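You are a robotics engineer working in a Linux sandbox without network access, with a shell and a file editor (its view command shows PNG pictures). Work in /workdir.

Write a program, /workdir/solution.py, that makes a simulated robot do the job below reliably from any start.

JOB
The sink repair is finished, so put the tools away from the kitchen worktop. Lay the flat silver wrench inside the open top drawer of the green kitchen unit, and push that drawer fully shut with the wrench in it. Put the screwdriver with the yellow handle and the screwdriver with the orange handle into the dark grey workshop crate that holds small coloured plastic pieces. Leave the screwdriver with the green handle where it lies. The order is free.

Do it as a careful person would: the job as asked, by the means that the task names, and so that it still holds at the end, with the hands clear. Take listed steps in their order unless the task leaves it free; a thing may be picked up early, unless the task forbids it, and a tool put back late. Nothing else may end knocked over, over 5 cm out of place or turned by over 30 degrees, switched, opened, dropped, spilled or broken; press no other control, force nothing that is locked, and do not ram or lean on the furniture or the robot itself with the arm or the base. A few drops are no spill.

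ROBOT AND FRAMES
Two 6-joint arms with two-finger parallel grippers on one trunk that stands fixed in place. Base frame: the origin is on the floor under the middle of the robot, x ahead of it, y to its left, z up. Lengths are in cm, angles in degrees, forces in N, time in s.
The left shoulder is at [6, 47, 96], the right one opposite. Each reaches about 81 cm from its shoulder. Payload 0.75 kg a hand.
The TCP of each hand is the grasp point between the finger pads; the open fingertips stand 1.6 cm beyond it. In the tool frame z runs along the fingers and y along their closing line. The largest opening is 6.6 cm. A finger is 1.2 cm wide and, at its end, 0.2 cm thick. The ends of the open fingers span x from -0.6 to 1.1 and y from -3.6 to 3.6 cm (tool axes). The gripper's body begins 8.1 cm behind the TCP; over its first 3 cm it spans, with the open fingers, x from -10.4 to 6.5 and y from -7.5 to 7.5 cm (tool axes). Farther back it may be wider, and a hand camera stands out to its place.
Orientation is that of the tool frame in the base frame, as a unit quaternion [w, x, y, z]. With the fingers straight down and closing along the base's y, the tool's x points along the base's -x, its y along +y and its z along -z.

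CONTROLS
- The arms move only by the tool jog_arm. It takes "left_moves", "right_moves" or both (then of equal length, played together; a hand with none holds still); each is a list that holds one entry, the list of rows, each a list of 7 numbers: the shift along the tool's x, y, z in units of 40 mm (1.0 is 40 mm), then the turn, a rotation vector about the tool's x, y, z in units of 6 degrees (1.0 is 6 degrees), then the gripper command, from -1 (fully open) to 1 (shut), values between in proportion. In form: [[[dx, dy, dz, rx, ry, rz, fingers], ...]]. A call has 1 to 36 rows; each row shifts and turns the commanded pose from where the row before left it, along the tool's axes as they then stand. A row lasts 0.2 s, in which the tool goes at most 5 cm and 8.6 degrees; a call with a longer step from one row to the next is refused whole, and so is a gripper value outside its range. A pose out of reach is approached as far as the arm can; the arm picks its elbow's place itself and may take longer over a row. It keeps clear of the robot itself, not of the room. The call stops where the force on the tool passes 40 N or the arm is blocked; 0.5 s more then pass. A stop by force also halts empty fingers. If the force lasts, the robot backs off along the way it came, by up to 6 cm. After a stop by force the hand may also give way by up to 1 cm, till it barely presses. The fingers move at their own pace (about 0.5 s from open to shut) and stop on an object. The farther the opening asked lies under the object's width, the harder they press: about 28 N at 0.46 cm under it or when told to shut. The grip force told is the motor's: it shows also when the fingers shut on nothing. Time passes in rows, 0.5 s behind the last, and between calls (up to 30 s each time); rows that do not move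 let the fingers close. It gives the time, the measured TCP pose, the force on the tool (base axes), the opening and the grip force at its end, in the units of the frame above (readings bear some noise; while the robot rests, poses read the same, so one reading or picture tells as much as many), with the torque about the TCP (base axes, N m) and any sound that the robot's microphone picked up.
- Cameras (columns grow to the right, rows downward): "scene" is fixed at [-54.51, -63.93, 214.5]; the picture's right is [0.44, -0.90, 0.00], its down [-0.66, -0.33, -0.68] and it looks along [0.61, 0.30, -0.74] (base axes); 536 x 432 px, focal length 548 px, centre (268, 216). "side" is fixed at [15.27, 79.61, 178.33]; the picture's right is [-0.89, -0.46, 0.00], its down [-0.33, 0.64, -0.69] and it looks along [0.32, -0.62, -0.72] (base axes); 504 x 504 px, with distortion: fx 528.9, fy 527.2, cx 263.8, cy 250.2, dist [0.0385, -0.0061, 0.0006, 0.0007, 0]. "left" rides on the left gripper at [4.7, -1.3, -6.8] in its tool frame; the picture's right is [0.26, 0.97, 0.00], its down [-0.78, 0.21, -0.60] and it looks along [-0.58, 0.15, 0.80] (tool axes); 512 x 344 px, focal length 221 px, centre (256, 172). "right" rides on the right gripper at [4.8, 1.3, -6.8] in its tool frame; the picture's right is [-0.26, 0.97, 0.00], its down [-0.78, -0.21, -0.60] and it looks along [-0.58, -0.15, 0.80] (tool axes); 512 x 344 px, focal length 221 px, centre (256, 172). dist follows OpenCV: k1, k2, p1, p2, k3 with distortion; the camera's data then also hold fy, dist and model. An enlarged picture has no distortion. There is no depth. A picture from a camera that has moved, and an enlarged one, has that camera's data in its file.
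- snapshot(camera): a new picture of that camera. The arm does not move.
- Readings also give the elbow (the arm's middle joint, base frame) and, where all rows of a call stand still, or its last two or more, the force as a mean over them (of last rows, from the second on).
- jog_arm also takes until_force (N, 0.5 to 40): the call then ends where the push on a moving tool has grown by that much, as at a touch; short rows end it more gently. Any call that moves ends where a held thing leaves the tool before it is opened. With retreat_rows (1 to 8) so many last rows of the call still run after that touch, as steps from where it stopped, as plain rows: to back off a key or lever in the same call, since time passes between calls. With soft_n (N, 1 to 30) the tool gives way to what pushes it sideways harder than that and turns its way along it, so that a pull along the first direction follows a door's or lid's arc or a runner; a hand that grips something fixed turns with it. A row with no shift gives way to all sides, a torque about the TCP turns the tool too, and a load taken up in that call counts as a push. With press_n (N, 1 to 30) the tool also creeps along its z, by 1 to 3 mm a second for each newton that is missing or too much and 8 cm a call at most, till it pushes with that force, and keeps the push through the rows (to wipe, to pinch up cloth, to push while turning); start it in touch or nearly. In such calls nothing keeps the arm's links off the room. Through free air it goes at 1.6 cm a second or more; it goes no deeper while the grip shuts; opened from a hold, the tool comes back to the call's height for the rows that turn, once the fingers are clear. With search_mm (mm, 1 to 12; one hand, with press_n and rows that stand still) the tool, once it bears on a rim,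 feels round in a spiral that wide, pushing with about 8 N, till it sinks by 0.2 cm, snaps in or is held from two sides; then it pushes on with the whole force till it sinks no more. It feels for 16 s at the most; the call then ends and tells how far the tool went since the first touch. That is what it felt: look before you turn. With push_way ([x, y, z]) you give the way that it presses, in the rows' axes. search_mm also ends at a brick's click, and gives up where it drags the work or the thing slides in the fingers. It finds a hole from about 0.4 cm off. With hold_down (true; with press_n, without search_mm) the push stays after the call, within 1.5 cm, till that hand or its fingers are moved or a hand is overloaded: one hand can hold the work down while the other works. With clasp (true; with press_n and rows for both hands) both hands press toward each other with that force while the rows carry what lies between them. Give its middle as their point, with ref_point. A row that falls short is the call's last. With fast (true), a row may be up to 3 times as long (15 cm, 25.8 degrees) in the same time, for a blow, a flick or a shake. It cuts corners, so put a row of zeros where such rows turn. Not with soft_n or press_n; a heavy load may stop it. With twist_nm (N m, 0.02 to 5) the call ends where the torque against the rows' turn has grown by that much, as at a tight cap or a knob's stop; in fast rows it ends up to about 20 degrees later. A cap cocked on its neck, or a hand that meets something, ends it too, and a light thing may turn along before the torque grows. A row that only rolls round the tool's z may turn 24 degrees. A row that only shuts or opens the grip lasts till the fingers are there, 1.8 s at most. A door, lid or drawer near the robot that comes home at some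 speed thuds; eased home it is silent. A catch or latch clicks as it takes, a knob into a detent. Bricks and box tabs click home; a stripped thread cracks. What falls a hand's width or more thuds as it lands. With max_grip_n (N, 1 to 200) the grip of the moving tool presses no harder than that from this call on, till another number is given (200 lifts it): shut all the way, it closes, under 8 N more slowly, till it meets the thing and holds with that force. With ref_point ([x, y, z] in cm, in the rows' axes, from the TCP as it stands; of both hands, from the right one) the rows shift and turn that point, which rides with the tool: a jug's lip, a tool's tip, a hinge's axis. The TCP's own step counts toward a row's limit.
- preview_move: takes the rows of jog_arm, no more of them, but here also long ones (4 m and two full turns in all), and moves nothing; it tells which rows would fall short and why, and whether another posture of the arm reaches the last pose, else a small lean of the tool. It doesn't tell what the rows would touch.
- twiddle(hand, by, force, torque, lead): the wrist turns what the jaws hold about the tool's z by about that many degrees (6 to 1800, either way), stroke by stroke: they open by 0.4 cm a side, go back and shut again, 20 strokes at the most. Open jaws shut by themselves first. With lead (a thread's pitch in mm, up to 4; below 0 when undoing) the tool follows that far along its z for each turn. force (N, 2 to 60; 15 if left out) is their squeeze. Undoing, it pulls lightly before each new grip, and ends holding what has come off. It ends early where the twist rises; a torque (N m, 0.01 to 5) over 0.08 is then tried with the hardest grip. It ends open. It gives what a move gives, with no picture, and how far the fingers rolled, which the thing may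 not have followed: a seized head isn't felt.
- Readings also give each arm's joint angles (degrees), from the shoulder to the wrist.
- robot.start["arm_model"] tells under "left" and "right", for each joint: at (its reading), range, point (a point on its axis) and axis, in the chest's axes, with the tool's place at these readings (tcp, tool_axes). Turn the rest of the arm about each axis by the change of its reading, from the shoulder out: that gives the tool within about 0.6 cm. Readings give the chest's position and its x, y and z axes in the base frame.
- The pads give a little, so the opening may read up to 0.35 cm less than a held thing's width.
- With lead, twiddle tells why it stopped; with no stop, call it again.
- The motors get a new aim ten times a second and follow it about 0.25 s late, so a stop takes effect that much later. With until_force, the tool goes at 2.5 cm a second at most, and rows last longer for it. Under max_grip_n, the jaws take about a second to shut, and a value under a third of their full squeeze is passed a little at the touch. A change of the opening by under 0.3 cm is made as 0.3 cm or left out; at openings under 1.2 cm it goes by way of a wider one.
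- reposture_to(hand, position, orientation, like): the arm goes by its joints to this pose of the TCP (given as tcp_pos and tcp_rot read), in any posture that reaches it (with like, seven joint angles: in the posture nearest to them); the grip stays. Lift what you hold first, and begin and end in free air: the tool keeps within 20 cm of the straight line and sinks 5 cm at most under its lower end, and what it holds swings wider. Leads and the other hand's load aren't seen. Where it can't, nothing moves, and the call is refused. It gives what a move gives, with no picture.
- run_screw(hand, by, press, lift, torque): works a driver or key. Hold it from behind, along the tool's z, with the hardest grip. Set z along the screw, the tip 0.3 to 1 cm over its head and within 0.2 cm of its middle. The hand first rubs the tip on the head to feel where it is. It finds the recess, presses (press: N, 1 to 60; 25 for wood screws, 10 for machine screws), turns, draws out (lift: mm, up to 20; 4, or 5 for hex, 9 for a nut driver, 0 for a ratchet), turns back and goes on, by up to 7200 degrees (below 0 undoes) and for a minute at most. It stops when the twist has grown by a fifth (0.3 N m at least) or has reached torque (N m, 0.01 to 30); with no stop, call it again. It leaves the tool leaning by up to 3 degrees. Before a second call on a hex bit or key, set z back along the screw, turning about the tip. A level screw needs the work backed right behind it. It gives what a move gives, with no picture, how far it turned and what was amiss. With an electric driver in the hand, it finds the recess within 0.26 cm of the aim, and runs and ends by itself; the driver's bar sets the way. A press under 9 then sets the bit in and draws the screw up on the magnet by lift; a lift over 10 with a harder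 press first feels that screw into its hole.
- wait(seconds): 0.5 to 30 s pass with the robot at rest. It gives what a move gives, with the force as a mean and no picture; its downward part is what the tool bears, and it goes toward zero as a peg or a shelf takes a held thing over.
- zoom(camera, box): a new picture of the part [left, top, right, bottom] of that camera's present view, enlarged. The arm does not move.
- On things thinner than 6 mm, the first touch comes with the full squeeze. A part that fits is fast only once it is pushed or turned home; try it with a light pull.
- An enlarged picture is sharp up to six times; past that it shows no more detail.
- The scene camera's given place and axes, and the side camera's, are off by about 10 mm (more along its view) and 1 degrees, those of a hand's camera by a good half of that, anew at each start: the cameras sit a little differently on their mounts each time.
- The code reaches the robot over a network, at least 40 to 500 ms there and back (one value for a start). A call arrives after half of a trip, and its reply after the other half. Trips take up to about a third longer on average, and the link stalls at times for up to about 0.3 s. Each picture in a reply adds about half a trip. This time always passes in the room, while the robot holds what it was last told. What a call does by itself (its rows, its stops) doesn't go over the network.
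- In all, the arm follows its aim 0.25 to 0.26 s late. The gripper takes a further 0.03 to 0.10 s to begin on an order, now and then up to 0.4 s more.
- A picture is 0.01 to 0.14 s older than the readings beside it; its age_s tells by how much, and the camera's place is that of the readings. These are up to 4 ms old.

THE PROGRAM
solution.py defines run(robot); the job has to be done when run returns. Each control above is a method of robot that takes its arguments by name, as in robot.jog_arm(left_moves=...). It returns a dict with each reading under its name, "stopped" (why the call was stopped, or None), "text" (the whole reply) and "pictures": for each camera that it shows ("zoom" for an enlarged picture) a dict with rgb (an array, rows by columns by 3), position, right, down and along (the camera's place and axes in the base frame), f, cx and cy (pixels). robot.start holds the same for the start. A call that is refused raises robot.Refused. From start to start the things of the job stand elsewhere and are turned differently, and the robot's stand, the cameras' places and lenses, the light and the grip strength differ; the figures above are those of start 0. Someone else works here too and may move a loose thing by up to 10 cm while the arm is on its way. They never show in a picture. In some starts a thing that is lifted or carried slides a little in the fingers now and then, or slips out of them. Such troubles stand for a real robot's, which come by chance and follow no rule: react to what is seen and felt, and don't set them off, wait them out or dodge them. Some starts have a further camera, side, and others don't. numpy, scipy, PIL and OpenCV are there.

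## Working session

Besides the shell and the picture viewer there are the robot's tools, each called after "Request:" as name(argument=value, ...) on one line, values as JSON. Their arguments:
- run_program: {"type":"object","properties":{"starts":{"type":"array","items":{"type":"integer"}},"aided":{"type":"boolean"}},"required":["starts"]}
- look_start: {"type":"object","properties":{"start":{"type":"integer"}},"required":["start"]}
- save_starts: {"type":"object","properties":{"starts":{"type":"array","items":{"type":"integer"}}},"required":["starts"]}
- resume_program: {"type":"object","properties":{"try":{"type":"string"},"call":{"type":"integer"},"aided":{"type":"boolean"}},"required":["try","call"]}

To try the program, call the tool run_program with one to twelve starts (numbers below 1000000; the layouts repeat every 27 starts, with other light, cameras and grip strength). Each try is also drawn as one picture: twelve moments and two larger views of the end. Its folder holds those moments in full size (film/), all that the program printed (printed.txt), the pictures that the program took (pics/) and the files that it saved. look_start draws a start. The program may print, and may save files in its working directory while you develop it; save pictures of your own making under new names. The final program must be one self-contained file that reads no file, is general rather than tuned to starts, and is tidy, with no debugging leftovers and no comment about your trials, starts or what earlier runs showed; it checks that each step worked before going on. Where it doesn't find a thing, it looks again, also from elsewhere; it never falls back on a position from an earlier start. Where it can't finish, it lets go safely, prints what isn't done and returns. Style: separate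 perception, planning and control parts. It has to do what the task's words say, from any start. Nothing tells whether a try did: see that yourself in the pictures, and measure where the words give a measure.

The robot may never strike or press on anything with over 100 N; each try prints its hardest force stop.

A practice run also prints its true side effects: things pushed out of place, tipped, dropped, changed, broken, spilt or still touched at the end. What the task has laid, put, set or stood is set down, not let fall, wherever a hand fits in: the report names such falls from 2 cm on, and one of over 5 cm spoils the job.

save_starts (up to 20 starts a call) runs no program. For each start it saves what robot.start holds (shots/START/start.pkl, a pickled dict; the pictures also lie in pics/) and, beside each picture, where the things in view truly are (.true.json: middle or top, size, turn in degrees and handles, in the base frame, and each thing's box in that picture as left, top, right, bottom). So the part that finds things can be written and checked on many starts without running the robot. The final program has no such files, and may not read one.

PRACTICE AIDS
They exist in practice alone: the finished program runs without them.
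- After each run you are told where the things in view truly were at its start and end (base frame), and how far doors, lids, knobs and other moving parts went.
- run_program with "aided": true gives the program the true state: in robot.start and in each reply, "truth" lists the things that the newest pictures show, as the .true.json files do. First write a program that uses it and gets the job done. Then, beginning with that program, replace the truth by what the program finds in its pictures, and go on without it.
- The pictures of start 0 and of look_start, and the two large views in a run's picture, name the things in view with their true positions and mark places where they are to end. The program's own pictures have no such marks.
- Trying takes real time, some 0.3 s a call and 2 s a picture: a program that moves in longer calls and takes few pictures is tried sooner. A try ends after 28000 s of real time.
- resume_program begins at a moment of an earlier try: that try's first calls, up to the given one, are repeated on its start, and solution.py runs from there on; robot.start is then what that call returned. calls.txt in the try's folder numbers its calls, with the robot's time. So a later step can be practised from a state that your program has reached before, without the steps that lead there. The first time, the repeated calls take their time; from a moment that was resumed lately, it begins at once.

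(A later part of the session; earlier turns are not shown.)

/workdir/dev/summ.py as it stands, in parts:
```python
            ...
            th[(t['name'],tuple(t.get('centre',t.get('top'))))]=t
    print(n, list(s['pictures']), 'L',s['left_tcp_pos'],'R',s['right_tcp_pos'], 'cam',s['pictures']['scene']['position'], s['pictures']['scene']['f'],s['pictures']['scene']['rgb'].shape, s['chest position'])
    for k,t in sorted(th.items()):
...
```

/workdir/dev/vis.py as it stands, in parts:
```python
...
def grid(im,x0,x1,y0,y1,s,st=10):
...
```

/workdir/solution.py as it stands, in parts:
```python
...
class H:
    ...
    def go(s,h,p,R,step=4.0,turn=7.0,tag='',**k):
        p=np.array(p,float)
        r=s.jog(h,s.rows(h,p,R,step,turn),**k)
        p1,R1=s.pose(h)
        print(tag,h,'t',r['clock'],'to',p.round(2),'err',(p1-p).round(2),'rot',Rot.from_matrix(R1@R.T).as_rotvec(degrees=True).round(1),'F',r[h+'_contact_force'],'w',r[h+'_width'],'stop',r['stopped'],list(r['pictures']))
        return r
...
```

```bash
mkdir -p /workdir/dev/src; cd /workdir/dev/src; cat > 00_head.py <<'E'
"""Put the tools away: the wrench into the drawer, two screwdrivers into the crate.

The file has four parts: perception (pictures to places), planning (places to hand poses),
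control (hand poses to robot calls) and the job, which strings them together.
Lengths are in cm and angles in degrees, in the base frame unless said otherwise.
"""
from dataclasses import dataclass, replace

import cv2
import numpy as np
from scipy import ndimage, optimize
from scipy.spatial.transform import Rotation

# Sizes of the furniture and the things.
WORKTOP = 91.0                  # height of the worktop
SLAB = 3.0                      # its thickness
STRIP = 9.0                     # its depth in front of the sink
DRAWER_TOP, DRAWER_FLOOR = 87.6, 76.8
DRAWER_WIDTH, PANEL = 60.0, 1.9  # width and thickness of the drawer's front
PULL_HEIGHT, PULL_LENGTH = 80.5, 20.0
RECESS = 4.5                    # how far the shut front stands behind the worktop's edge
CRATE_SIZE, CRATE_RIM, CRATE_FLOOR = np.array([40.0, 30.0]), 103.1, 91.5
PIECE_HEIGHT = 2.4
WRENCH_LENGTH, WRENCH_WIDTH, WRENCH_HEAD, WRENCH_THICKNESS = 21.1, 1.35, 2.3, 0.6
HANDLE_LENGTH, HANDLE_RADIUS = 9.0, 1.08
COLLAR_LENGTH, COLLAR_RADIUS, SHAFT_LENGTH = 2.1, 0.85, 6.9

# Sizes of the robot.
FULL_OPENING, FINGERTIP = 6.6, 1.6
SAG = np.array([0.0, 0.0, -0.4])  # the loaded joints leave the hand this far from its reading
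STAND_FRONT, STAND_SIDE, STAND_TOP = 18.0, 61.0, 84.0

UP = np.array([0.0, 0.0, 1.0])
AHEAD = np.array([1.0, 0.0, 0.0])


class Setback(Exception):
    """A step did not work out; the job may look again and retry."""


class Dropped(Setback):
    """The held thing has left the fingers."""


def heading_vector(heading):
    """Level unit vector(s) pointing along a heading."""
    angle = np.radians(heading)
    return np.stack([np.cos(angle), np.sin(angle), np.zeros_like(angle)], axis=-1)


def heading_of(vector):
    return np.degrees(np.arctan2(vector[..., 1], vector[..., 0]))


def wrap(angle, period=360.0):
    return (angle + period / 2) % period - period / 2


def length(vector):
    return np.linalg.norm(vector, axis=-1)


def unit(vector):
    return vector / length(vector)[..., None]


def combinations(*axes):
    """Every combination of the given values, as one flat array for each axis."""
    return [grid.ravel() for grid in np.meshgrid(*axes, indexing="ij")]


@dataclass
class Thing:
    """Something that lies level. A screwdriver's middle is that of its handle,
    and its heading points from the blade to the butt."""
    middle: np.ndarray
    heading: float
    score: float = 1.0

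    def to_world(self, points):
        return self.middle + Rotation.from_euler("z", self.heading, degrees=True).apply(points)

    def to_own(self, points):
        turn = Rotation.from_euler("z", self.heading, degrees=True).as_matrix()
        return (points - self.middle) @ turn


@dataclass
class Drawer:
    front: float    # x of the front's outer face
    middle: float   # y of its middle


@dataclass
class Pose:
    """Place and axes of a hand's TCP; both may hold a batch of poses."""
    position: np.ndarray
    rotation: np.ndarray

    def __getitem__(self, index):
        return Pose(self.position[index], self.rotation[index])

    def shifted(self, offset):
        return Pose(self.position + offset, self.rotation)

    def carry(self, points):
        """Where points that ride with the tool are."""
        return self.position[..., None, :] + points @ np.swapaxes(self.rotation, -1, -2)

    def towards(self, goal, fractions):
        """Poses at these fractions of the straight way to the goal."""
        fractions = np.asarray(fractions, float)[:, None]
        turn = Rotation.from_matrix(self.rotation.T @ goal.rotation).as_rotvec()
        return Pose(self.position + fractions * (goal.position - self.position),
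                    self.rotation @ Rotation.from_rotvec(fractions * turn).as_matrix())

    def distance(self, goal):
        """Length and angle of the way to the goal."""
        turn = Rotation.from_matrix(self.rotation.T @ goal.rotation).magnitude()
        return length(goal.position - self.position), np.degrees(turn)
E
cat > 20_planning.py <<'E'


# ======================================================================================
# Planning
# ======================================================================================

def attitude(heading, pitch, roll=0.0):
    """Tool axes for fingers that lean `pitch` along a heading and are rolled about it.
    The hand camera trails the fingers, and they close across the heading."""
    angles = np.stack(np.broadcast_arrays(heading, roll, np.negative(pitch)), axis=-1)
    return Rotation.from_euler("ZXY", angles, degrees=True).as_matrix() * [-1.0, 1.0, -1.0]


def box_points(xs, ys, zs):
    return np.stack(combinations(xs, ys, zs), axis=-1)


def fingertip_points(opening):
    return box_points([-0.6, 0.6], [-opening / 2 - 0.2, opening / 2 + 0.2], [FINGERTIP])


def finger_points(opening):
    sections = [(-1.0, 1.4, 0.9), (-4.0, 2.2, 1.6), (-6.5, 1.6, 2.0)]
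    return np.vstack([fingertip_points(opening)] + [
        box_points([-half, half], [-opening / 2 - thick, opening / 2 + thick], [z])
        for z, half, thick in sections])


GRIPPER_BODY = np.vstack([
    box_points([-2.4, 2.4], np.linspace(-7.5, 7.5, 7), [-8.1, -11.1]),      # finger rail
    box_points([-3.0, 0.0, 3.0], [-3.0, 3.0], np.arange(-13.0, -24, -2.5)),  # motor and wrist
    box_points([4.2, 6.5], [-2.3, 0.0, 2.3], [-6.5, -8.8]),                 # hand camera
    box_points([-10.4, -8.0, -5.5], [-2.3, 2.3], [-9.5, -12.0, -14.5]),     # bracket opposite
])


def gripper_points(opening):
    return np.vstack([finger_points(opening), GRIPPER_BODY])


class ArmModel:
    """Tells which poses an arm reaches, elbow up and wrist not flipped."""

    def __init__(self, model, chest):
        points = np.array(model["point"]) + chest
        self.shoulder, elbow, wrist = points[1], points[3], points[5]
        self.upper, self.fore = length(elbow - self.shoulder), length(wrist - elbow)
        self.hand = length(np.array(model["tcp"]) + chest - wrist)
        self.limits = np.array(model["range"])
        _, upper_rise, fore_rise = self._links(wrist)
        self.shoulder_zero = model["at"][1] + np.degrees(upper_rise)
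        self.elbow_zero = model["at"][3] - np.degrees(upper_rise - fore_rise)
        self.play = np.eye(3)   # turn from the tool axes as read to the true ones

    def _links(self, wrist):
        offset = wrist - self.shoulder
        span = length(offset)
        rise = np.arcsin(offset[..., 2] / span)
        spread = (self.upper ** 2 - self.fore ** 2) / span
        return (span, rise + np.arccos(np.clip((span + spread) / (2 * self.upper), -1, 1)),
                rise - np.arccos(np.clip((span - spread) / (2 * self.fore), -1, 1)))

    def bearing(self, point):
        return heading_of(point - self.shoulder)

    def reserve(self, pose):
        """How far the arm is from full stretch; negative too where a joint is near its end."""
        axes = pose.rotation @ self.play.T
        closing, fingers = axes[..., 1], axes[..., 2]
        wrist = pose.position - SAG - self.hand * fingers
        span, upper_rise, fore_rise = self._links(wrist)
        outward = heading_vector(self.bearing(wrist))
        forearm = np.cos(fore_rise)[..., None] * outward + np.sin(fore_rise)[..., None] * UP
        level = np.cross(UP, outward)
        hinge = np.cross(forearm, fingers)
        bend = np.degrees(np.arctan2(length(hinge), np.sum(forearm * fingers, axis=-1)))

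        def angle(first, second):
            return np.degrees(np.arctan2(length(np.cross(first, second)),
                                         np.sum(first * second, axis=-1)))

        joint_room = np.min([
            self.limits[1, 1] - (self.shoulder_zero - np.degrees(upper_rise)),
            self.limits[3, 1] - (self.elbow_zero + np.degrees(upper_rise - fore_rise)),
            self.limits[4, 1] - angle(hinge, level),
            self.limits[5, 1] - bend,
            self.limits[6, 1] - angle(hinge, closing),
            bend - 10], axis=0)
        return np.minimum(self.upper + self.fore - span, joint_room - 4)


LEAST_RESERVE = 0.7


def strain(reserve):
    """Cost of working near full stretch, where the arm is least exact."""
    return np.where(reserve < LEAST_RESERVE, np.inf, (np.maximum(4.0 - reserve, 0) / 2) ** 2)


@dataclass
class Room:
    """What the hands must stay clear of."""
    edge: float                 # x of the worktop's front edge
    crate: Thing = None
    drawer: Drawer = None

    def crate_clearance(self, points):
        if self.crate is None:
            return np.full(points.shape[:-1], np.inf)
        beyond = np.abs(self.crate.to_own(points)[..., :2]) - (CRATE_SIZE / 2 - 0.2)
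        beside = np.abs(np.minimum(beyond.max(-1), 0) + length(np.maximum(beyond, 0)))
        return np.hypot(np.maximum(beside - 0.2, 0), np.maximum(points[..., 2] - CRATE_RIM, 0))

    def clearance(self, points):
        x, y, z = np.moveaxis(points, -1, 0)

        def outside(*gaps):
            return np.sqrt(sum(np.maximum(gap, 0) ** 2 for gap in gaps))

        gaps = [outside(self.edge - x, z - WORKTOP),
                outside(self.edge + 36 - x),    # tap, bottle, jug and wall
                outside(x - STAND_FRONT, np.abs(y) - STAND_SIDE, z - STAND_TOP),
                self.crate_clearance(points)]
        if self.drawer is not None:
            gaps.append(outside(self.drawer.front - x, z - DRAWER_TOP,
                                np.abs(y - self.drawer.middle) - DRAWER_WIDTH / 2))
        return np.min(gaps, axis=0)


def sample_way(*poses):
    """Closely spaced poses along straight ways through the given ones."""
    legs = []
    for start, goal in zip(poses, poses[1:]):
        far, turn = start.distance(goal)
        legs.append(start.towards(goal, np.linspace(0, 1, 2 + int(max(far / 2, turn / 8)))))
    return Pose(np.vstack([leg.position for leg in legs]), np.vstack([leg.rotation for leg in legs]))


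def plan_route(arm, room, start, goal, outline, loaded=False):
    """Waypoints that take the hand (with the given outline) clear of the room to the goal.
    A load is kept over the worktop as far as can be."""
    ends = sample_way(start, start, goal, goal)[[0, -1]]
    wanted_gap = min(3.5, room.clearance(ends.carry(outline)).min() - 0.1)
    wanted_reserve = min(LEAST_RESERVE, arm.reserve(ends).min() - 0.1)

    def cost(vias):
        way = sample_way(start, *vias, goal)
        if arm.reserve(way).min() < wanted_reserve:
            return np.inf
        gap = room.clearance(way.carry(outline)).min()
        if gap < min(wanted_gap, 1.5):
            return np.inf
        steps = length(np.diff(way.position, axis=0))
        overhang = np.clip(room.edge + 2 - way.position[1:, 0], 0, 3) if loaded else 0
        return np.sum(steps * (1 + overhang)) + 30 * max(wanted_gap - gap, 0) + 2 * len(vias)

    def via(along, turned, rise, back):
        place = start.position + along * (goal.position - start.position)
        place[2] = max(start.position[2], goal.position[2]) + rise
        return Pose(place - back * heading_vector(arm.bearing(place)),
                    start.towards(goal, [turned]).rotation[0])

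    if cost([]) <= start.distance(goal)[0] + 2:
        return [goal]
    routes = [[]] + [[via(*choice)] for choice in zip(*combinations(
        [0, 0.25, 0.5, 0.75, 1], [0, 0.5, 1], [0, 4, 9], [-4, 0, 4, 9]))]
    for rise, back, pitch in zip(*combinations([0, 5, 12], [0, 6, 14], [20, 40])):
        first, last, middle = via(0, 0, rise, back), via(1, 1, rise, back), via(0.5, 0, rise, back)
        neutral = Pose(middle.position, attitude(arm.bearing(middle.position), pitch))
        routes += [[neutral], [first, last], [first, neutral, last]]
    costs = [cost(vias) for vias in routes]
    if not np.isfinite(min(costs)):
        raise Setback("no clear way for the hand")
    return routes[int(np.argmin(costs))] + [goal]


def plan_look(arm, room, target, distance, swing=0.0):
    """A pose from which the hand camera sees the target from above, just over the fingertips."""
    pitch, turn, farther = combinations(np.arange(-20, 51, 2.5), [0, -12, 12, -25, 25], [0, 4, 8])
    rotation = attitude(arm.bearing(target) + swing + turn, pitch)
    camera, sight = np.array([4.7, 0.0, -6.8]), unit(np.array([-0.3, 0.0, 1.0]))
    poses = Pose(target - rotation @ camera - (rotation @ sight) * (distance + farther)[:, None],
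                 rotation)
    clear = room.clearance(poses.carry(gripper_points(FULL_OPENING))).min(-1) > 4
    cost = ((pitch + 15) / 25) ** 2 + (turn / 15) ** 2 + farther / 4 + strain(arm.reserve(poses) - 1)
    cost[~clear] = np.inf
    if not np.isfinite(cost.min()):
        raise Setback("no place to look from")
    return poses[np.argmin(cost)]


@dataclass
class Grasp:
    pose: Pose          # fingertips on the worktop, astride the thing
    hover: Pose         # just above that
    pitch: float        # lean of the fingers along the thing
    skew: float         # how far the closing fingers have to turn the thing
    axis: np.ndarray    # the held thing's heading, in tool axes
    middle: np.ndarray  # its middle, in tool axes
    cost: float


def choose_grasp(arm, room, thing, width, candidates, cost):
    """The cheapest of the candidates (flip, skew, pitch, roll, offset along the thing)
    that the arm reaches and that leave the gripper clear of the crate."""
    flip, skew, pitch, roll, offset = candidates
    rotation = attitude(thing.heading + flip + skew, pitch, roll)
    fingers = rotation[..., 2]
    above = WORKTOP - (fingertip_points(width) @ rotation[:, 2].T).min(0) - thing.middle[2]
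    depth = above / -fingers[:, 2]
    held = thing.middle + offset[:, None] * heading_vector(thing.heading)
    poses = Pose(held - depth[:, None] * fingers, rotation)
    hovers = poses.shifted(4.0 * UP - 1.3 * heading_vector(thing.heading + flip + skew))
    cost = cost + strain(np.minimum(arm.reserve(poses), arm.reserve(hovers) + 0.5))
    for index in np.argsort(cost)[:3000]:
        if not np.isfinite(cost[index]):
            break
        pose, hover = poses[index], hovers[index]
        outline = gripper_points(FULL_OPENING)
        if min(room.crate_clearance(place.carry(outline)).min() for place in (pose, hover)) < 1.8:
            continue
        lean = np.radians(pitch[index])
        axis = np.array([-np.cos(lean), 0.0, np.sin(lean)]) * np.cos(np.radians(flip[index]))
        return Grasp(pose, hover, pitch[index], skew[index], axis,
                     depth[index] * UP - offset[index] * axis, cost[index])
    return None


def plan_wrench_grasp(arm, room, wrench):
    """The thin wrench needs both fingertips down, so the hand hardly rolls."""
    candidates = flip, skew, pitch, roll, offset = combinations(
        [0, 180], np.arange(-60, 61, 5), np.arange(0, 44, 3), [-6, -3, 0, 3, 6], [-2, -1, 0, 1, 2])
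    turn = wrap(wrench.heading + flip + skew - arm.bearing(wrench.middle))
    on_worktop = wrench.middle[0] + offset * heading_vector(wrench.heading)[0] > room.edge + 1.5
    cost = ((skew / 8) ** 2 + (roll / 3) ** 2 + (pitch / 25) ** 2 + (offset / 1.2) ** 2
            + (turn / 90) ** 2 + np.where((np.abs(turn) < 125) & on_worktop, 0, np.inf))
    return choose_grasp(arm, room, wrench, WRENCH_WIDTH, candidates, cost)


def plan_screwdriver_grasp(arm, room, screwdriver, best_pitch):
    """Fingers on the handle, over the worktop, leaning about `best_pitch` along it."""
    candidates = flip, skew, pitch, roll, offset = combinations(
        [0, 180], np.arange(-20, 21, 4), np.arange(0, 43, 3), np.arange(-18, 19, 3),
        np.arange(-2, 3.1, 0.5))
    turn = wrap(screwdriver.heading + flip + skew - arm.bearing(screwdriver.middle))
    tips = (screwdriver.middle[0] + offset * heading_vector(screwdriver.heading)[0]
            + np.tan(np.radians(pitch)) * heading_vector(screwdriver.heading + flip)[:, 0])
    cost = ((skew / 9) ** 2 + (roll / 8) ** 2 + ((pitch - best_pitch) / 12) ** 2 + (offset / 2) ** 2
            + np.maximum(room.edge + 2.5 - tips, 0) ** 2
            + np.where((np.abs(turn) < 125) & (tips > room.edge + 1.2), 0, np.inf))
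    return choose_grasp(arm, room, screwdriver, 2 * HANDLE_RADIUS, candidates, cost)


def rod_points(grasp, stations, radius):
    """Outline of a held rod in tool axes; stations count from its middle along its heading."""
    across = np.array([0.0, 1.0, 0.0])
    ring = np.array([across, -across, np.cross(grasp.axis, across), np.cross(across, grasp.axis)])
    axis = grasp.middle + np.outer(stations, grasp.axis)
    return (axis[:, None] + radius * ring).reshape(-1, 3)


def held_wrench_points(grasp):
    return rod_points(grasp, np.linspace(-0.5, 0.5, 9) * WRENCH_LENGTH, WRENCH_THICKNESS / 2)


def held_screwdriver_points(grasp):
    shaft = -HANDLE_LENGTH / 2 - COLLAR_LENGTH - np.linspace(0, SHAFT_LENGTH, 5)
    return np.vstack([rod_points(grasp, np.linspace(-0.5, 0.5, 5) * HANDLE_LENGTH, HANDLE_RADIUS),
                      rod_points(grasp, shaft, 0.3)])


def resting_poses(grasp, middle, rotation, outline, surface):
    """Hand poses with the held thing's middle over `middle` and the lowest point on a surface."""
    position = middle - rotation @ grasp.middle
    position[..., 2] = surface - (rotation[..., 2, :] @ outline.T).min(-1)
    return Pose(position, rotation)


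def plan_relay(giver, taker, room, grasp, screwdriver, best_pitch):
    """Where the one hand should lay its screwdriver on the front strip for the other to take."""
    flip = 0 if grasp.axis[0] < 0 else 180
    outline = np.vstack([held_screwdriver_points(grasp), fingertip_points(2 * HANDLE_RADIUS)])
    between = (giver.shoulder[1] + taker.shoulder[1]) / 2
    options = []
    for y, inset, heading in zip(*combinations(between + np.arange(-2, 13, 2.0), [2.5, 3.5],
                                               [-25, -15, -5, 5])):
        laid = Thing(np.array([room.edge + inset, y, screwdriver.middle[2]]), heading)
        roll = np.arange(-35, 36, 5.0)
        rotation = attitude(heading + flip + 0 * roll, grasp.pitch, roll)
        poses = resting_poses(grasp, laid.middle, rotation, outline, WORKTOP)
        cost = strain(giver.reserve(poses.shifted(2 * UP))) + (roll / 20) ** 2 + (3.5 - inset)
        cost[room.crate_clearance(poses.carry(gripper_points(4.0))).min(-1) < 3] = np.inf
        if np.isfinite(cost.min()):
            next_grasp = plan_screwdriver_grasp(taker, room, laid, best_pitch)
            if next_grasp is not None:
                options.append((cost.min() + next_grasp.cost, poses[np.argmin(cost)]))
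    return min(options, key=lambda option: option[0]) if options else (np.inf, None)


def plan_crate_entry(arm, room, rest, outline):
    """A pose over the rim from which the hand goes straight to `rest` without touching a wall."""
    outward = heading_vector(arm.bearing(rest.position))
    best_cost, best = np.inf, None
    for back, lean in zip(*combinations([0, 3, 6, 9], [0, 6, 12, 18, 24])):
        tilt = Rotation.from_rotvec(np.cross(outward, UP) * lean, degrees=True).as_matrix()
        top = Pose(rest.position - back * outward, tilt @ rest.rotation)
        top = top.shifted((CRATE_RIM + 3.0 - top.carry(outline)[:, 2].min()) * UP)
        way = sample_way(top, rest.shifted(2.5 * UP), rest)
        gap = room.crate_clearance(way.carry(outline)).min()
        cost = (strain(arm.reserve(way).min()) + (lean / 15) ** 2 + (back / 8) ** 2
                + (np.inf if gap < 1.2 else 2 * max(2.5 - gap, 0) ** 2))
        if cost < best_cost:
            best_cost, best = cost, top
    return best_cost, best


def plan_crate_placement(arm, room, grasp, clutter):
    """Where in the crate to lay the held screwdriver: a lane as free of pieces as can be had.
    Gives the cost, the entry pose and the resting pose."""
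    crate, grip = room.crate, 2 * HANDLE_RADIUS
    flip = 0 if grasp.axis[0] < 0 else 180
    half = CRATE_SIZE / 2 - 4
    along, across, turn = combinations(np.arange(-half[0], half[0] + 0.1),
                                       np.arange(-half[1], half[1] + 0.1), np.arange(-100, 101, 10))
    middle = crate.to_world(np.stack([along, across, 0 * along], axis=-1))
    heading = arm.bearing(middle) + turn + flip

    def footprint(stations, sides):
        axis = heading_vector(heading)[:, None, None]
        return (middle[:, None, None] + np.array(stations)[:, None, None] * axis
                + np.array(sides)[:, None] * np.cross(UP, axis))

    blade = -HANDLE_LENGTH / 2 - COLLAR_LENGTH - SHAFT_LENGTH
    ends = np.abs(crate.to_own(footprint([blade, HANDLE_LENGTH / 2], [0.0]))[..., :2])
    fits = (ends < CRATE_SIZE / 2 - 2).all((1, 2, 3))
    near = length((middle - arm.shoulder)[:, :2]) < arm.upper + arm.fore + arm.hand - 4
    middle, heading = middle[fits & near], heading[fits & near]
    if not len(middle):
        return np.inf, None, None
    held_at = -grasp.middle @ grasp.axis
    crowding = (8 * clutter.at(footprint(np.linspace(-6.5, 4.5, 9), [-0.8, 0.8])).mean((1, 2))
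                + 4 * clutter.at(footprint([held_at - 0.5, held_at + 1.5], [-1.8, 1.8])).mean((1, 2))
                + 2 * clutter.at(footprint(np.linspace(blade, -7, 5), [0.0])).mean((1, 2)))

    spot, roll, raised = combinations(np.arange(len(middle)), np.arange(-32, 33, 8), [0, 6, 12])
    rotation = attitude(heading[spot] - flip, grasp.pitch - raised, roll)
    low_parts = np.vstack([held_screwdriver_points(grasp), fingertip_points(grip + 1)])
    poses = resting_poses(grasp, middle[spot], rotation, low_parts, CRATE_FLOOR)
    cost = (3 * crowding[spot] + (roll / 25) ** 2 + (raised / 8) ** 2
            + strain(arm.reserve(poses.shifted(2.5 * UP))))
    outline = np.vstack([held_screwdriver_points(grasp), gripper_points(grip + 1)])
    order = np.argsort(cost)[:min(np.isfinite(cost).sum(), 24000)]
    for chunk in np.array_split(order, len(order) // 2000 + 1):
        gap = room.crate_clearance(poses[chunk].carry(outline)).min(-1)
        headroom = poses[chunk].carry(GRIPPER_BODY)[..., 2].min(-1) - CRATE_FLOOR - PIECE_HEIGHT
        cost[chunk] += np.where((gap < 1.5) | (headroom < 0.4), np.inf,
                                np.maximum(3 - gap, 0) ** 2 + 2 * np.maximum(1.5 - headroom, 0) ** 2)
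    best = np.inf, None, None
    for index in order[np.argsort(cost[order])][:150]:
        if cost[index] >= best[0]:
            break
        entry_cost, entry = plan_crate_entry(arm, room, poses[index], outline)
        if cost[index] + entry_cost < best[0]:
            best = cost[index] + entry_cost, entry, poses[index]
    return best


def plan_drawer_placement(arm, room, grasp):
    """Poses over and on the drawer's floor, with the wrench lying across the drawer."""
    drawer = room.drawer
    heading, aside, roll = combinations([-90, 90, -75, 75], np.arange(-8, 9, 4.0), [0])
    middle = np.stack([np.full(len(aside), (drawer.front + PANEL + 1 + room.edge) / 2),
                       drawer.middle + aside, 0 * aside], axis=-1)
    outline = np.vstack([held_wrench_points(grasp), fingertip_points(WRENCH_WIDTH)])
    rests = resting_poses(grasp, middle, attitude(heading, grasp.pitch, roll), outline, DRAWER_FLOOR)
    tops = rests.shifted((WORKTOP + 6 - DRAWER_FLOOR) * UP)
    cost = (strain(np.minimum(arm.reserve(rests), arm.reserve(tops))) + (aside / 8) ** 2
            + (90 - np.abs(heading)) / 10 + (wrap(heading - arm.bearing(middle)) / 90) ** 2)
    if not np.isfinite(cost.min()):
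        raise Setback("the drawer is out of reach")
    return tops[np.argmin(cost)], rests[np.argmin(cost)]


def plan_drawer_push(arm, room):
    """Poses above and before the drawer's front, and where the push should end.
    The shut fingertips bear beside the pull and lie flat enough to pass under the worktop."""
    drawer = room.drawer
    best_cost, best = np.inf, None
    for side, heading, pitch, roll in zip(*combinations([-1, 1], [0, -15, -30], [65, 72], [0, -20, 20])):
        rotation = attitude(heading, pitch) @ Rotation.from_euler("z", roll, degrees=True).as_matrix()
        tip = np.array([drawer.front, drawer.middle + side * (PULL_LENGTH / 2 + 7), PULL_HEIGHT - 1])
        touch = Pose(tip - rotation @ (FINGERTIP * UP), rotation)
        before = touch.shifted(-4.5 * AHEAD)
        above = before.shifted((DRAWER_TOP + 9 - PULL_HEIGHT) * UP)
        home = touch.shifted((room.edge + RECESS - drawer.front) * AHEAD)
        approach = sample_way(above, before)
        reserve = arm.reserve(sample_way(above, before, home.shifted(AHEAD))).min()
        stand_gap = Room(np.inf).clearance(approach.carry(gripper_points(0.0))).min()
        cost = (strain(reserve - 2) + abs(heading + 15) / 15 + abs(roll) / 20 + (pitch - 65) / 7
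                + (np.inf if stand_gap < 5 else 0))
        if cost < best_cost:
            best_cost, best = cost, (above, before, home)
    if best is None:
        raise Setback("the drawer's front is out of reach")
    return best
E
cat > 30_control.py <<'E'


# ======================================================================================
# Control
# ======================================================================================

class Link:
    """The robot, with its latest readings and the sounds that it has heard."""

    def __init__(self, robot):
        self.robot = robot
        self.readings = robot.start
        self.clicks = 0

    def jog(self, side, rows, **options):
        try:
            self.readings = self.robot.jog_arm(**{f"{side}_moves": [rows]}, **options)
        except self.robot.Refused as refusal:
            raise Setback(f"a move was refused ({refusal})") from refusal
        self.clicks += any("click" in str(value) for name, value in self.readings.items()
                           if name != "text")
        LOG.jog(side, rows, options, self.readings)  #DEV
        return self.readings["stopped"]

    def picture(self, camera, box=None):
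        if box is None:
            return LOG.pic(self.robot.snapshot(camera=camera), self.readings)["pictures"][camera]  #DEV
            return self.robot.snapshot(camera=camera)["pictures"][camera]
        return LOG.pic(self.robot.zoom(camera=camera, box=box), self.readings)["pictures"]["zoom"]  #DEV
        return self.robot.zoom(camera=camera, box=box)["pictures"]["zoom"]


class Hand:
    """Moves one hand to true poses, making up for the play and friction of its joints."""

    SHIFT_UNIT, TURN_UNIT, MOST_ROWS = 4.0, 6.0, 36

    def __init__(self, link, side):
        self.link, self.side = link, side
        start = link.readings
        self.arm = ArmModel(start["arm_model"][side], np.array(start["chest position"]))
        self.fingers = -1.0
        self.held_width = None

    @property
    def read_pose(self):
        w, x, y, z = self.link.readings[f"{self.side}_tcp_rot"]
        return Pose(np.array(self.link.readings[f"{self.side}_tcp_pos"]),
                    Rotation.from_quat([x, y, z, w]).as_matrix())

    @property
    def pose(self):
        read = self.read_pose
        return Pose(read.position + SAG, read.rotation @ self.arm.play)

    @property
    def opening(self):
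        return self.link.readings[f"{self.side}_width"]

    def _jog(self, steps, **options):
        rows = [[*map(float, step), self.fingers] for step in steps]
        stopped = self.link.jog(self.side, rows, **options)
        if self.held_width is not None and self.opening < 0.4 * self.held_width:
            self.held_width = None
            raise Dropped("it slipped out of the fingers")
        return stopped

    def _glide(self, goal, pace):
        """One call along the straight way to the goal; tells why it stopped, if it did."""
        start, goal = self.read_pose, Pose(goal.position - SAG, goal.rotation @ self.arm.play.T)
        far, turn = start.distance(goal)
        count = int(np.ceil(max(far / pace, turn / min(7.0, 3 * pace), 1)))
        way = start.towards(goal, np.arange(min(count, self.MOST_ROWS) + 1) / count)
        before = np.swapaxes(way.rotation[:-1], 1, 2)
        shifts = (before @ np.diff(way.position, axis=0)[..., None])[..., 0]
        turns = Rotation.from_matrix(before @ way.rotation[1:]).as_rotvec(degrees=True)
        return self._jog(np.hstack([shifts / self.SHIFT_UNIT, turns / self.TURN_UNIT]))

    def move(self, goal, pace=3.0, within=1.0):
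        """Go straight to the goal, at `pace` cm a row, and close in till it is near enough."""
        stops = 0
        for _ in range(6):
            stops += self._glide(goal, pace) is not None
            far, turn = self.pose.distance(goal)
            if far < within and turn < 3.0:
                return
            if stops > 1:
                raise Setback("the hand met something on its way")
            if far < 3:
                pace = min(pace, 1.0)
        if far > within + 1.5 or turn > 8.0:
            raise Setback("the hand did not get to its place")

    def rise(self, height):
        """Straight up by that much, giving up reach where the arm would be stretched."""
        goal = self.pose.shifted(height * UP)
        inward = -heading_vector(self.arm.bearing(goal.position))
        for _ in range(12):
            if self.arm.reserve(goal) < LEAST_RESERVE:
                goal = goal.shifted(0.5 * inward)
        self.move(goal, pace=1.0, within=0.8)

    def set_opening(self, opening, **options):
        self.fingers = float(np.clip(1 - 2 * opening / FULL_OPENING, -1, 1))
        self._jog(np.zeros((1, 6)), **options)

    def press(self, way, force, most, rows=3):
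        """Creep along `way` till the hand bears on something; tells whether it does
        within `most` cm."""
        start = self.pose.position
        still = 0
        for _ in range(int(5 + 3 * most)):
            before = self.pose
            self._jog(np.zeros((rows, 6)), press_n=force,
                      push_way=[float(part) for part in before.rotation.T @ way])
            still = still + 1 if (self.pose.position - before.position) @ way < 0.06 else 0
            if still == 2:
                return True
            if (self.pose.position - start) @ way > most:
                break
        return False

    def grip(self, narrowest, widest):
        """Shut the fingers; tells whether they hold something of the right width."""
        self.set_opening(0.0)
        self._jog(np.zeros((2, 6)))
        if narrowest < self.opening < widest:
            self.held_width = self.opening
        return self.held_width is not None

    def release(self, gap):
        """Open the fingers by `gap`."""
        self.held_width = None
        self.set_opening(self.opening + gap)
        self._jog(np.zeros((2, 6)))
E
cat > 01_devlog.py <<'E'


import pickle, time  #DEV
class _Log:  #DEV
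    def __init__(s): s.lines = []; s.pics = []; s.tag = ''; s.truth = None  #DEV
    def __call__(s, *a):  #DEV
        with np.printoptions(precision=2, suppress=True, linewidth=200): s.lines.append(' '.join(('%.2f' % x) if isinstance(x, float) else str(x) for x in a))  #DEV
    def jog(s, side, rows, options, r):  #DEV
        if 'truth' in r: s.truth = r['truth']  #DEV
        extra = [l for l in r['text'].split('\n') if not l.startswith(('left', 'right', 'chest', 'clock', 'stops so'))]  #DEV
        s('    jog', r['clock'], side[0], len(rows), {k: v for k, v in options.items() if k != 'push_way'} or '', r[side + '_tcp_pos'], 'F', r[side + '_contact_force'], 'w', r[side + '_width'], extra or '')  #DEV
    def pic(s, r, readings):  #DEV
        if 'truth' in r: s.truth = r['truth']  #DEV
        s.pics.append((s.tag, r['pictures'], r.get('truth'), {k: v for k, v in readings.items() if k not in ('pictures', 'text', 'truth', 'arm_model')})); return r  #DEV
    def save(s):  #DEV
        open('log.txt', 'w').write('\n'.join(s.lines) + '\n'); pickle.dump(s.pics, open('pics.pkl', 'wb'))  #DEV
LOG = _Log()  #DEV
E
cat > /workdir/dev/build.py <<'E'
import sys,glob,re
final='final' in sys.argv; aided='aided' in sys.argv
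out=''
for f in sorted(glob.glob('/workdir/dev/src/*.py')):
    if ('aided' in f and not aided) or (final and 'devlog' in f): continue
    t=open(f).read()
    if final: t=''.join(l for l in t.splitlines(True) if not l.rstrip().endswith('#DEV'))
    out+=t
open(sys.argv[-1] if sys.argv[-1].endswith('.py') and len(sys.argv)>1 else '/workdir/solution.py','w').write(out)
compile(out,'solution.py','exec'); print(len(out.splitlines()),'lines')
E
```

```text
(no output)
```

```bash
cd /workdir && ls -la dev dev/src runs && cat dev/src/00_head.py dev/src/01_devlog.py dev/build.py
```

```text
dev:
total 11468
drwxr-xr-x 3 agent agent    4096 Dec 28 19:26 .
drwxr-xr-x 7 agent agent    4096 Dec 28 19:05 ..
-rw-r--r-- 1 agent agent    2062 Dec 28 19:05 base.py
-rw-r--r-- 1 agent agent     515 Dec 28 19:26 build.py
-rw-r--r-- 1 agent agent 1049483 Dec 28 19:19 g.png
-rw-r--r-- 1 agent agent     454 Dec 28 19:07 grid.py
-rw-r--r-- 1 agent agent 3520049 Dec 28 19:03 m1.png
-rw-r--r-- 1 agent agent 3634735 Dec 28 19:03 m2.png
-rw-r--r-- 1 agent agent 3476420 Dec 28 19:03 m3.png
-rw-r--r-- 1 agent agent    2691 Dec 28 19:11 manh.py
-rw-r--r-- 1 agent agent     525 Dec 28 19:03 mont.py
drwxr-xr-x 2 agent agent    4096 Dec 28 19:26 src
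-rw-r--r-- 1 agent agent     714 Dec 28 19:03 summ.py
-rw-r--r-- 1 agent agent     541 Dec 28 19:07 t1.py
-rw-r--r-- 1 agent agent    1331 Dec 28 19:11 t2.py
-rw-r--r-- 1 agent agent    1187 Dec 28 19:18 t3.py
-rw-r--r-- 1 agent agent    1530 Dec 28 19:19 vis.py

dev/src:
total 52
drwxr-xr-x 2 agent agent  4096 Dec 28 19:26 .
drwxr-xr-x 3 agent agent  4096 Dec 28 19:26 ..
-rw-r--r-- 1 agent agent  4163 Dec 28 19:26 00_head.py
-rw-r--r-- 1 agent agent  1172 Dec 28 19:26 01_devlog.py
-rw-r--r-- 1 agent agent 20910 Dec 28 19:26 20_planning.py
-rw-r--r-- 1 agent agent  5703 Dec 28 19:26 30_control.py

runs:
total 28
drwxr-xr-x 7 agent agent 4096 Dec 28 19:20 .
drwxr-xr-x 7 agent agent 4096 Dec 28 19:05 ..
drwxr-xr-x 4 agent agent 4096 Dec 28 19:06 003_start0
drwxr-xr-x 4 agent agent 4096 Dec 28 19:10 004_start13
drwxr-xr-x 4 agent agent 4096 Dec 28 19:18 005_start21
drwxr-xr-x 4 agent agent 4096 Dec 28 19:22 006_start1
drwxr-xr-x 4 agent agent 4096 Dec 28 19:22 006_start28
"""Put the tools away: the wrench into the drawer, two screwdrivers into the crate.

The file has four parts: perception (pictures to places), planning (places to hand poses),
control (hand poses to robot calls) and the job, which strings them together.
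Lengths are in cm and angles in degrees, in the base frame unless said otherwise.
"""
from dataclasses import dataclass, replace

import cv2
import numpy as np
from scipy import ndimage, optimize
from scipy.spatial.transform import Rotation

# Sizes of the furniture and the things.
WORKTOP = 91.0                  # height of the worktop
SLAB = 3.0                      # its thickness
STRIP = 9.0                     # its depth in front of the sink
DRAWER_TOP, DRAWER_FLOOR = 87.6, 76.8
DRAWER_WIDTH, PANEL = 60.0, 1.9  # width and thickness of the drawer's front
PULL_HEIGHT, PULL_LENGTH = 80.5, 20.0
RECESS = 4.5                    # how far the shut front stands behind the worktop's edge
CRATE_SIZE, CRATE_RIM, CRATE_FLOOR = np.array([40.0, 30.0]), 103.1, 91.5
PIECE_HEIGHT = 2.4
WRENCH_LENGTH, WRENCH_WIDTH, WRENCH_HEAD, WRENCH_THICKNESS = 21.1, 1.35, 2.3, 0.6
HANDLE_LENGTH, HANDLE_RADIUS = 9.0, 1.08
COLLAR_LENGTH, COLLAR_RADIUS, SHAFT_LENGTH = 2.1, 0.85, 6.9

# Sizes of the robot.
FULL_OPENING, FINGERTIP = 6.6, 1.6
SAG = np.array([0.0, 0.0, -0.4])  # the loaded joints leave the hand this far from its reading
STAND_FRONT, STAND_SIDE, STAND_TOP = 18.0, 61.0, 84.0

UP = np.array([0.0, 0.0, 1.0])
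AHEAD = np.array([1.0, 0.0, 0.0])


class Setback(Exception):
    """A step did not work out; the job may look again and retry."""


class Dropped(Setback):
    """The held thing has left the fingers."""


def heading_vector(heading):
    """Level unit vector(s) pointing along a heading."""
    angle = np.radians(heading)
    return np.stack([np.cos(angle), np.sin(angle), np.zeros_like(angle)], axis=-1)


def heading_of(vector):
    return np.degrees(np.arctan2(vector[..., 1], vector[..., 0]))


def wrap(angle, period=360.0):
    return (angle + period / 2) % period - period / 2


def length(vector):
    return np.linalg.norm(vector, axis=-1)


def unit(vector):
    return vector / length(vector)[..., None]


def combinations(*axes):
    """Every combination of the given values, as one flat array for each axis."""
    return [grid.ravel() for grid in np.meshgrid(*axes, indexing="ij")]


@dataclass
class Thing:
    """Something that lies level. A screwdriver's middle is that of its handle,
    and its heading points from the blade to the butt."""
    middle: np.ndarray
    heading: float
    score: float = 1.0

    def to_world(self, points):
        return self.middle + Rotation.from_euler("z", self.heading, degrees=True).apply(points)

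    def to_own(self, points):
        turn = Rotation.from_euler("z", self.heading, degrees=True).as_matrix()
        return (points - self.middle) @ turn


@dataclass
class Drawer:
    front: float    # x of the front's outer face
    middle: float   # y of its middle


@dataclass
class Pose:
    """Place and axes of a hand's TCP; both may hold a batch of poses."""
    position: np.ndarray
    rotation: np.ndarray

    def __getitem__(self, index):
        return Pose(self.position[index], self.rotation[index])

    def shifted(self, offset):
        return Pose(self.position + offset, self.rotation)

    def carry(self, points):
        """Where points that ride with the tool are."""
        return self.position[..., None, :] + points @ np.swapaxes(self.rotation, -1, -2)

    def towards(self, goal, fractions):
        """Poses at these fractions of the straight way to the goal."""
        fractions = np.asarray(fractions, float)[:, None]
        turn = Rotation.from_matrix(self.rotation.T @ goal.rotation).as_rotvec()
        return Pose(self.position + fractions * (goal.position - self.position),
                    self.rotation @ Rotation.from_rotvec(fractions * turn).as_matrix())

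    def distance(self, goal):
        """Length and angle of the way to the goal."""
        turn = Rotation.from_matrix(self.rotation.T @ goal.rotation).magnitude()
        return length(goal.position - self.position), np.degrees(turn)


import pickle, time  #DEV
class _Log:  #DEV
    def __init__(s): s.lines = []; s.pics = []; s.tag = ''; s.truth = None  #DEV
    def __call__(s, *a):  #DEV
        with np.printoptions(precision=2, suppress=True, linewidth=200): s.lines.append(' '.join(('%.2f' % x) if isinstance(x, float) else str(x) for x in a))  #DEV
    def jog(s, side, rows, options, r):  #DEV
        if 'truth' in r: s.truth = r['truth']  #DEV
        extra = [l for l in r['text'].split('\n') if not l.startswith(('left', 'right', 'chest', 'clock', 'stops so'))]  #DEV
        s('    jog', r['clock'], side[0], len(rows), {k: v for k, v in options.items() if k != 'push_way'} or '', r[side + '_tcp_pos'], 'F', r[side + '_contact_force'], 'w', r[side + '_width'], extra or '')  #DEV
    def pic(s, r, readings):  #DEV
        if 'truth' in r: s.truth = r['truth']  #DEV
        s.pics.append((s.tag, r['pictures'], r.get('truth'), {k: v for k, v in readings.items() if k not in ('pictures', 'text', 'truth', 'arm_model')})); return r  #DEV
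    def save(s):  #DEV
        open('log.txt', 'w').write('\n'.join(s.lines) + '\n'); pickle.dump(s.pics, open('pics.pkl', 'wb'))  #DEV
LOG = _Log()  #DEV
import sys,glob,re
final='final' in sys.argv; aided='aided' in sys.argv
out=''
for f in sorted(glob.glob('/workdir/dev/src/*.py')):
    if ('aided' in f and not aided) or (final and 'devlog' in f): continue
    t=open(f).read()
    if final: t=''.join(l for l in t.splitlines(True) if not l.rstrip().endswith('#DEV'))
    out+=t
open(sys.argv[-1] if sys.argv[-1].endswith('.py') and len(sys.argv)>1 else '/workdir/solution.py','w').write(out)
compile(out,'solution.py','exec'); print(len(out.splitlines()),'lines')
```

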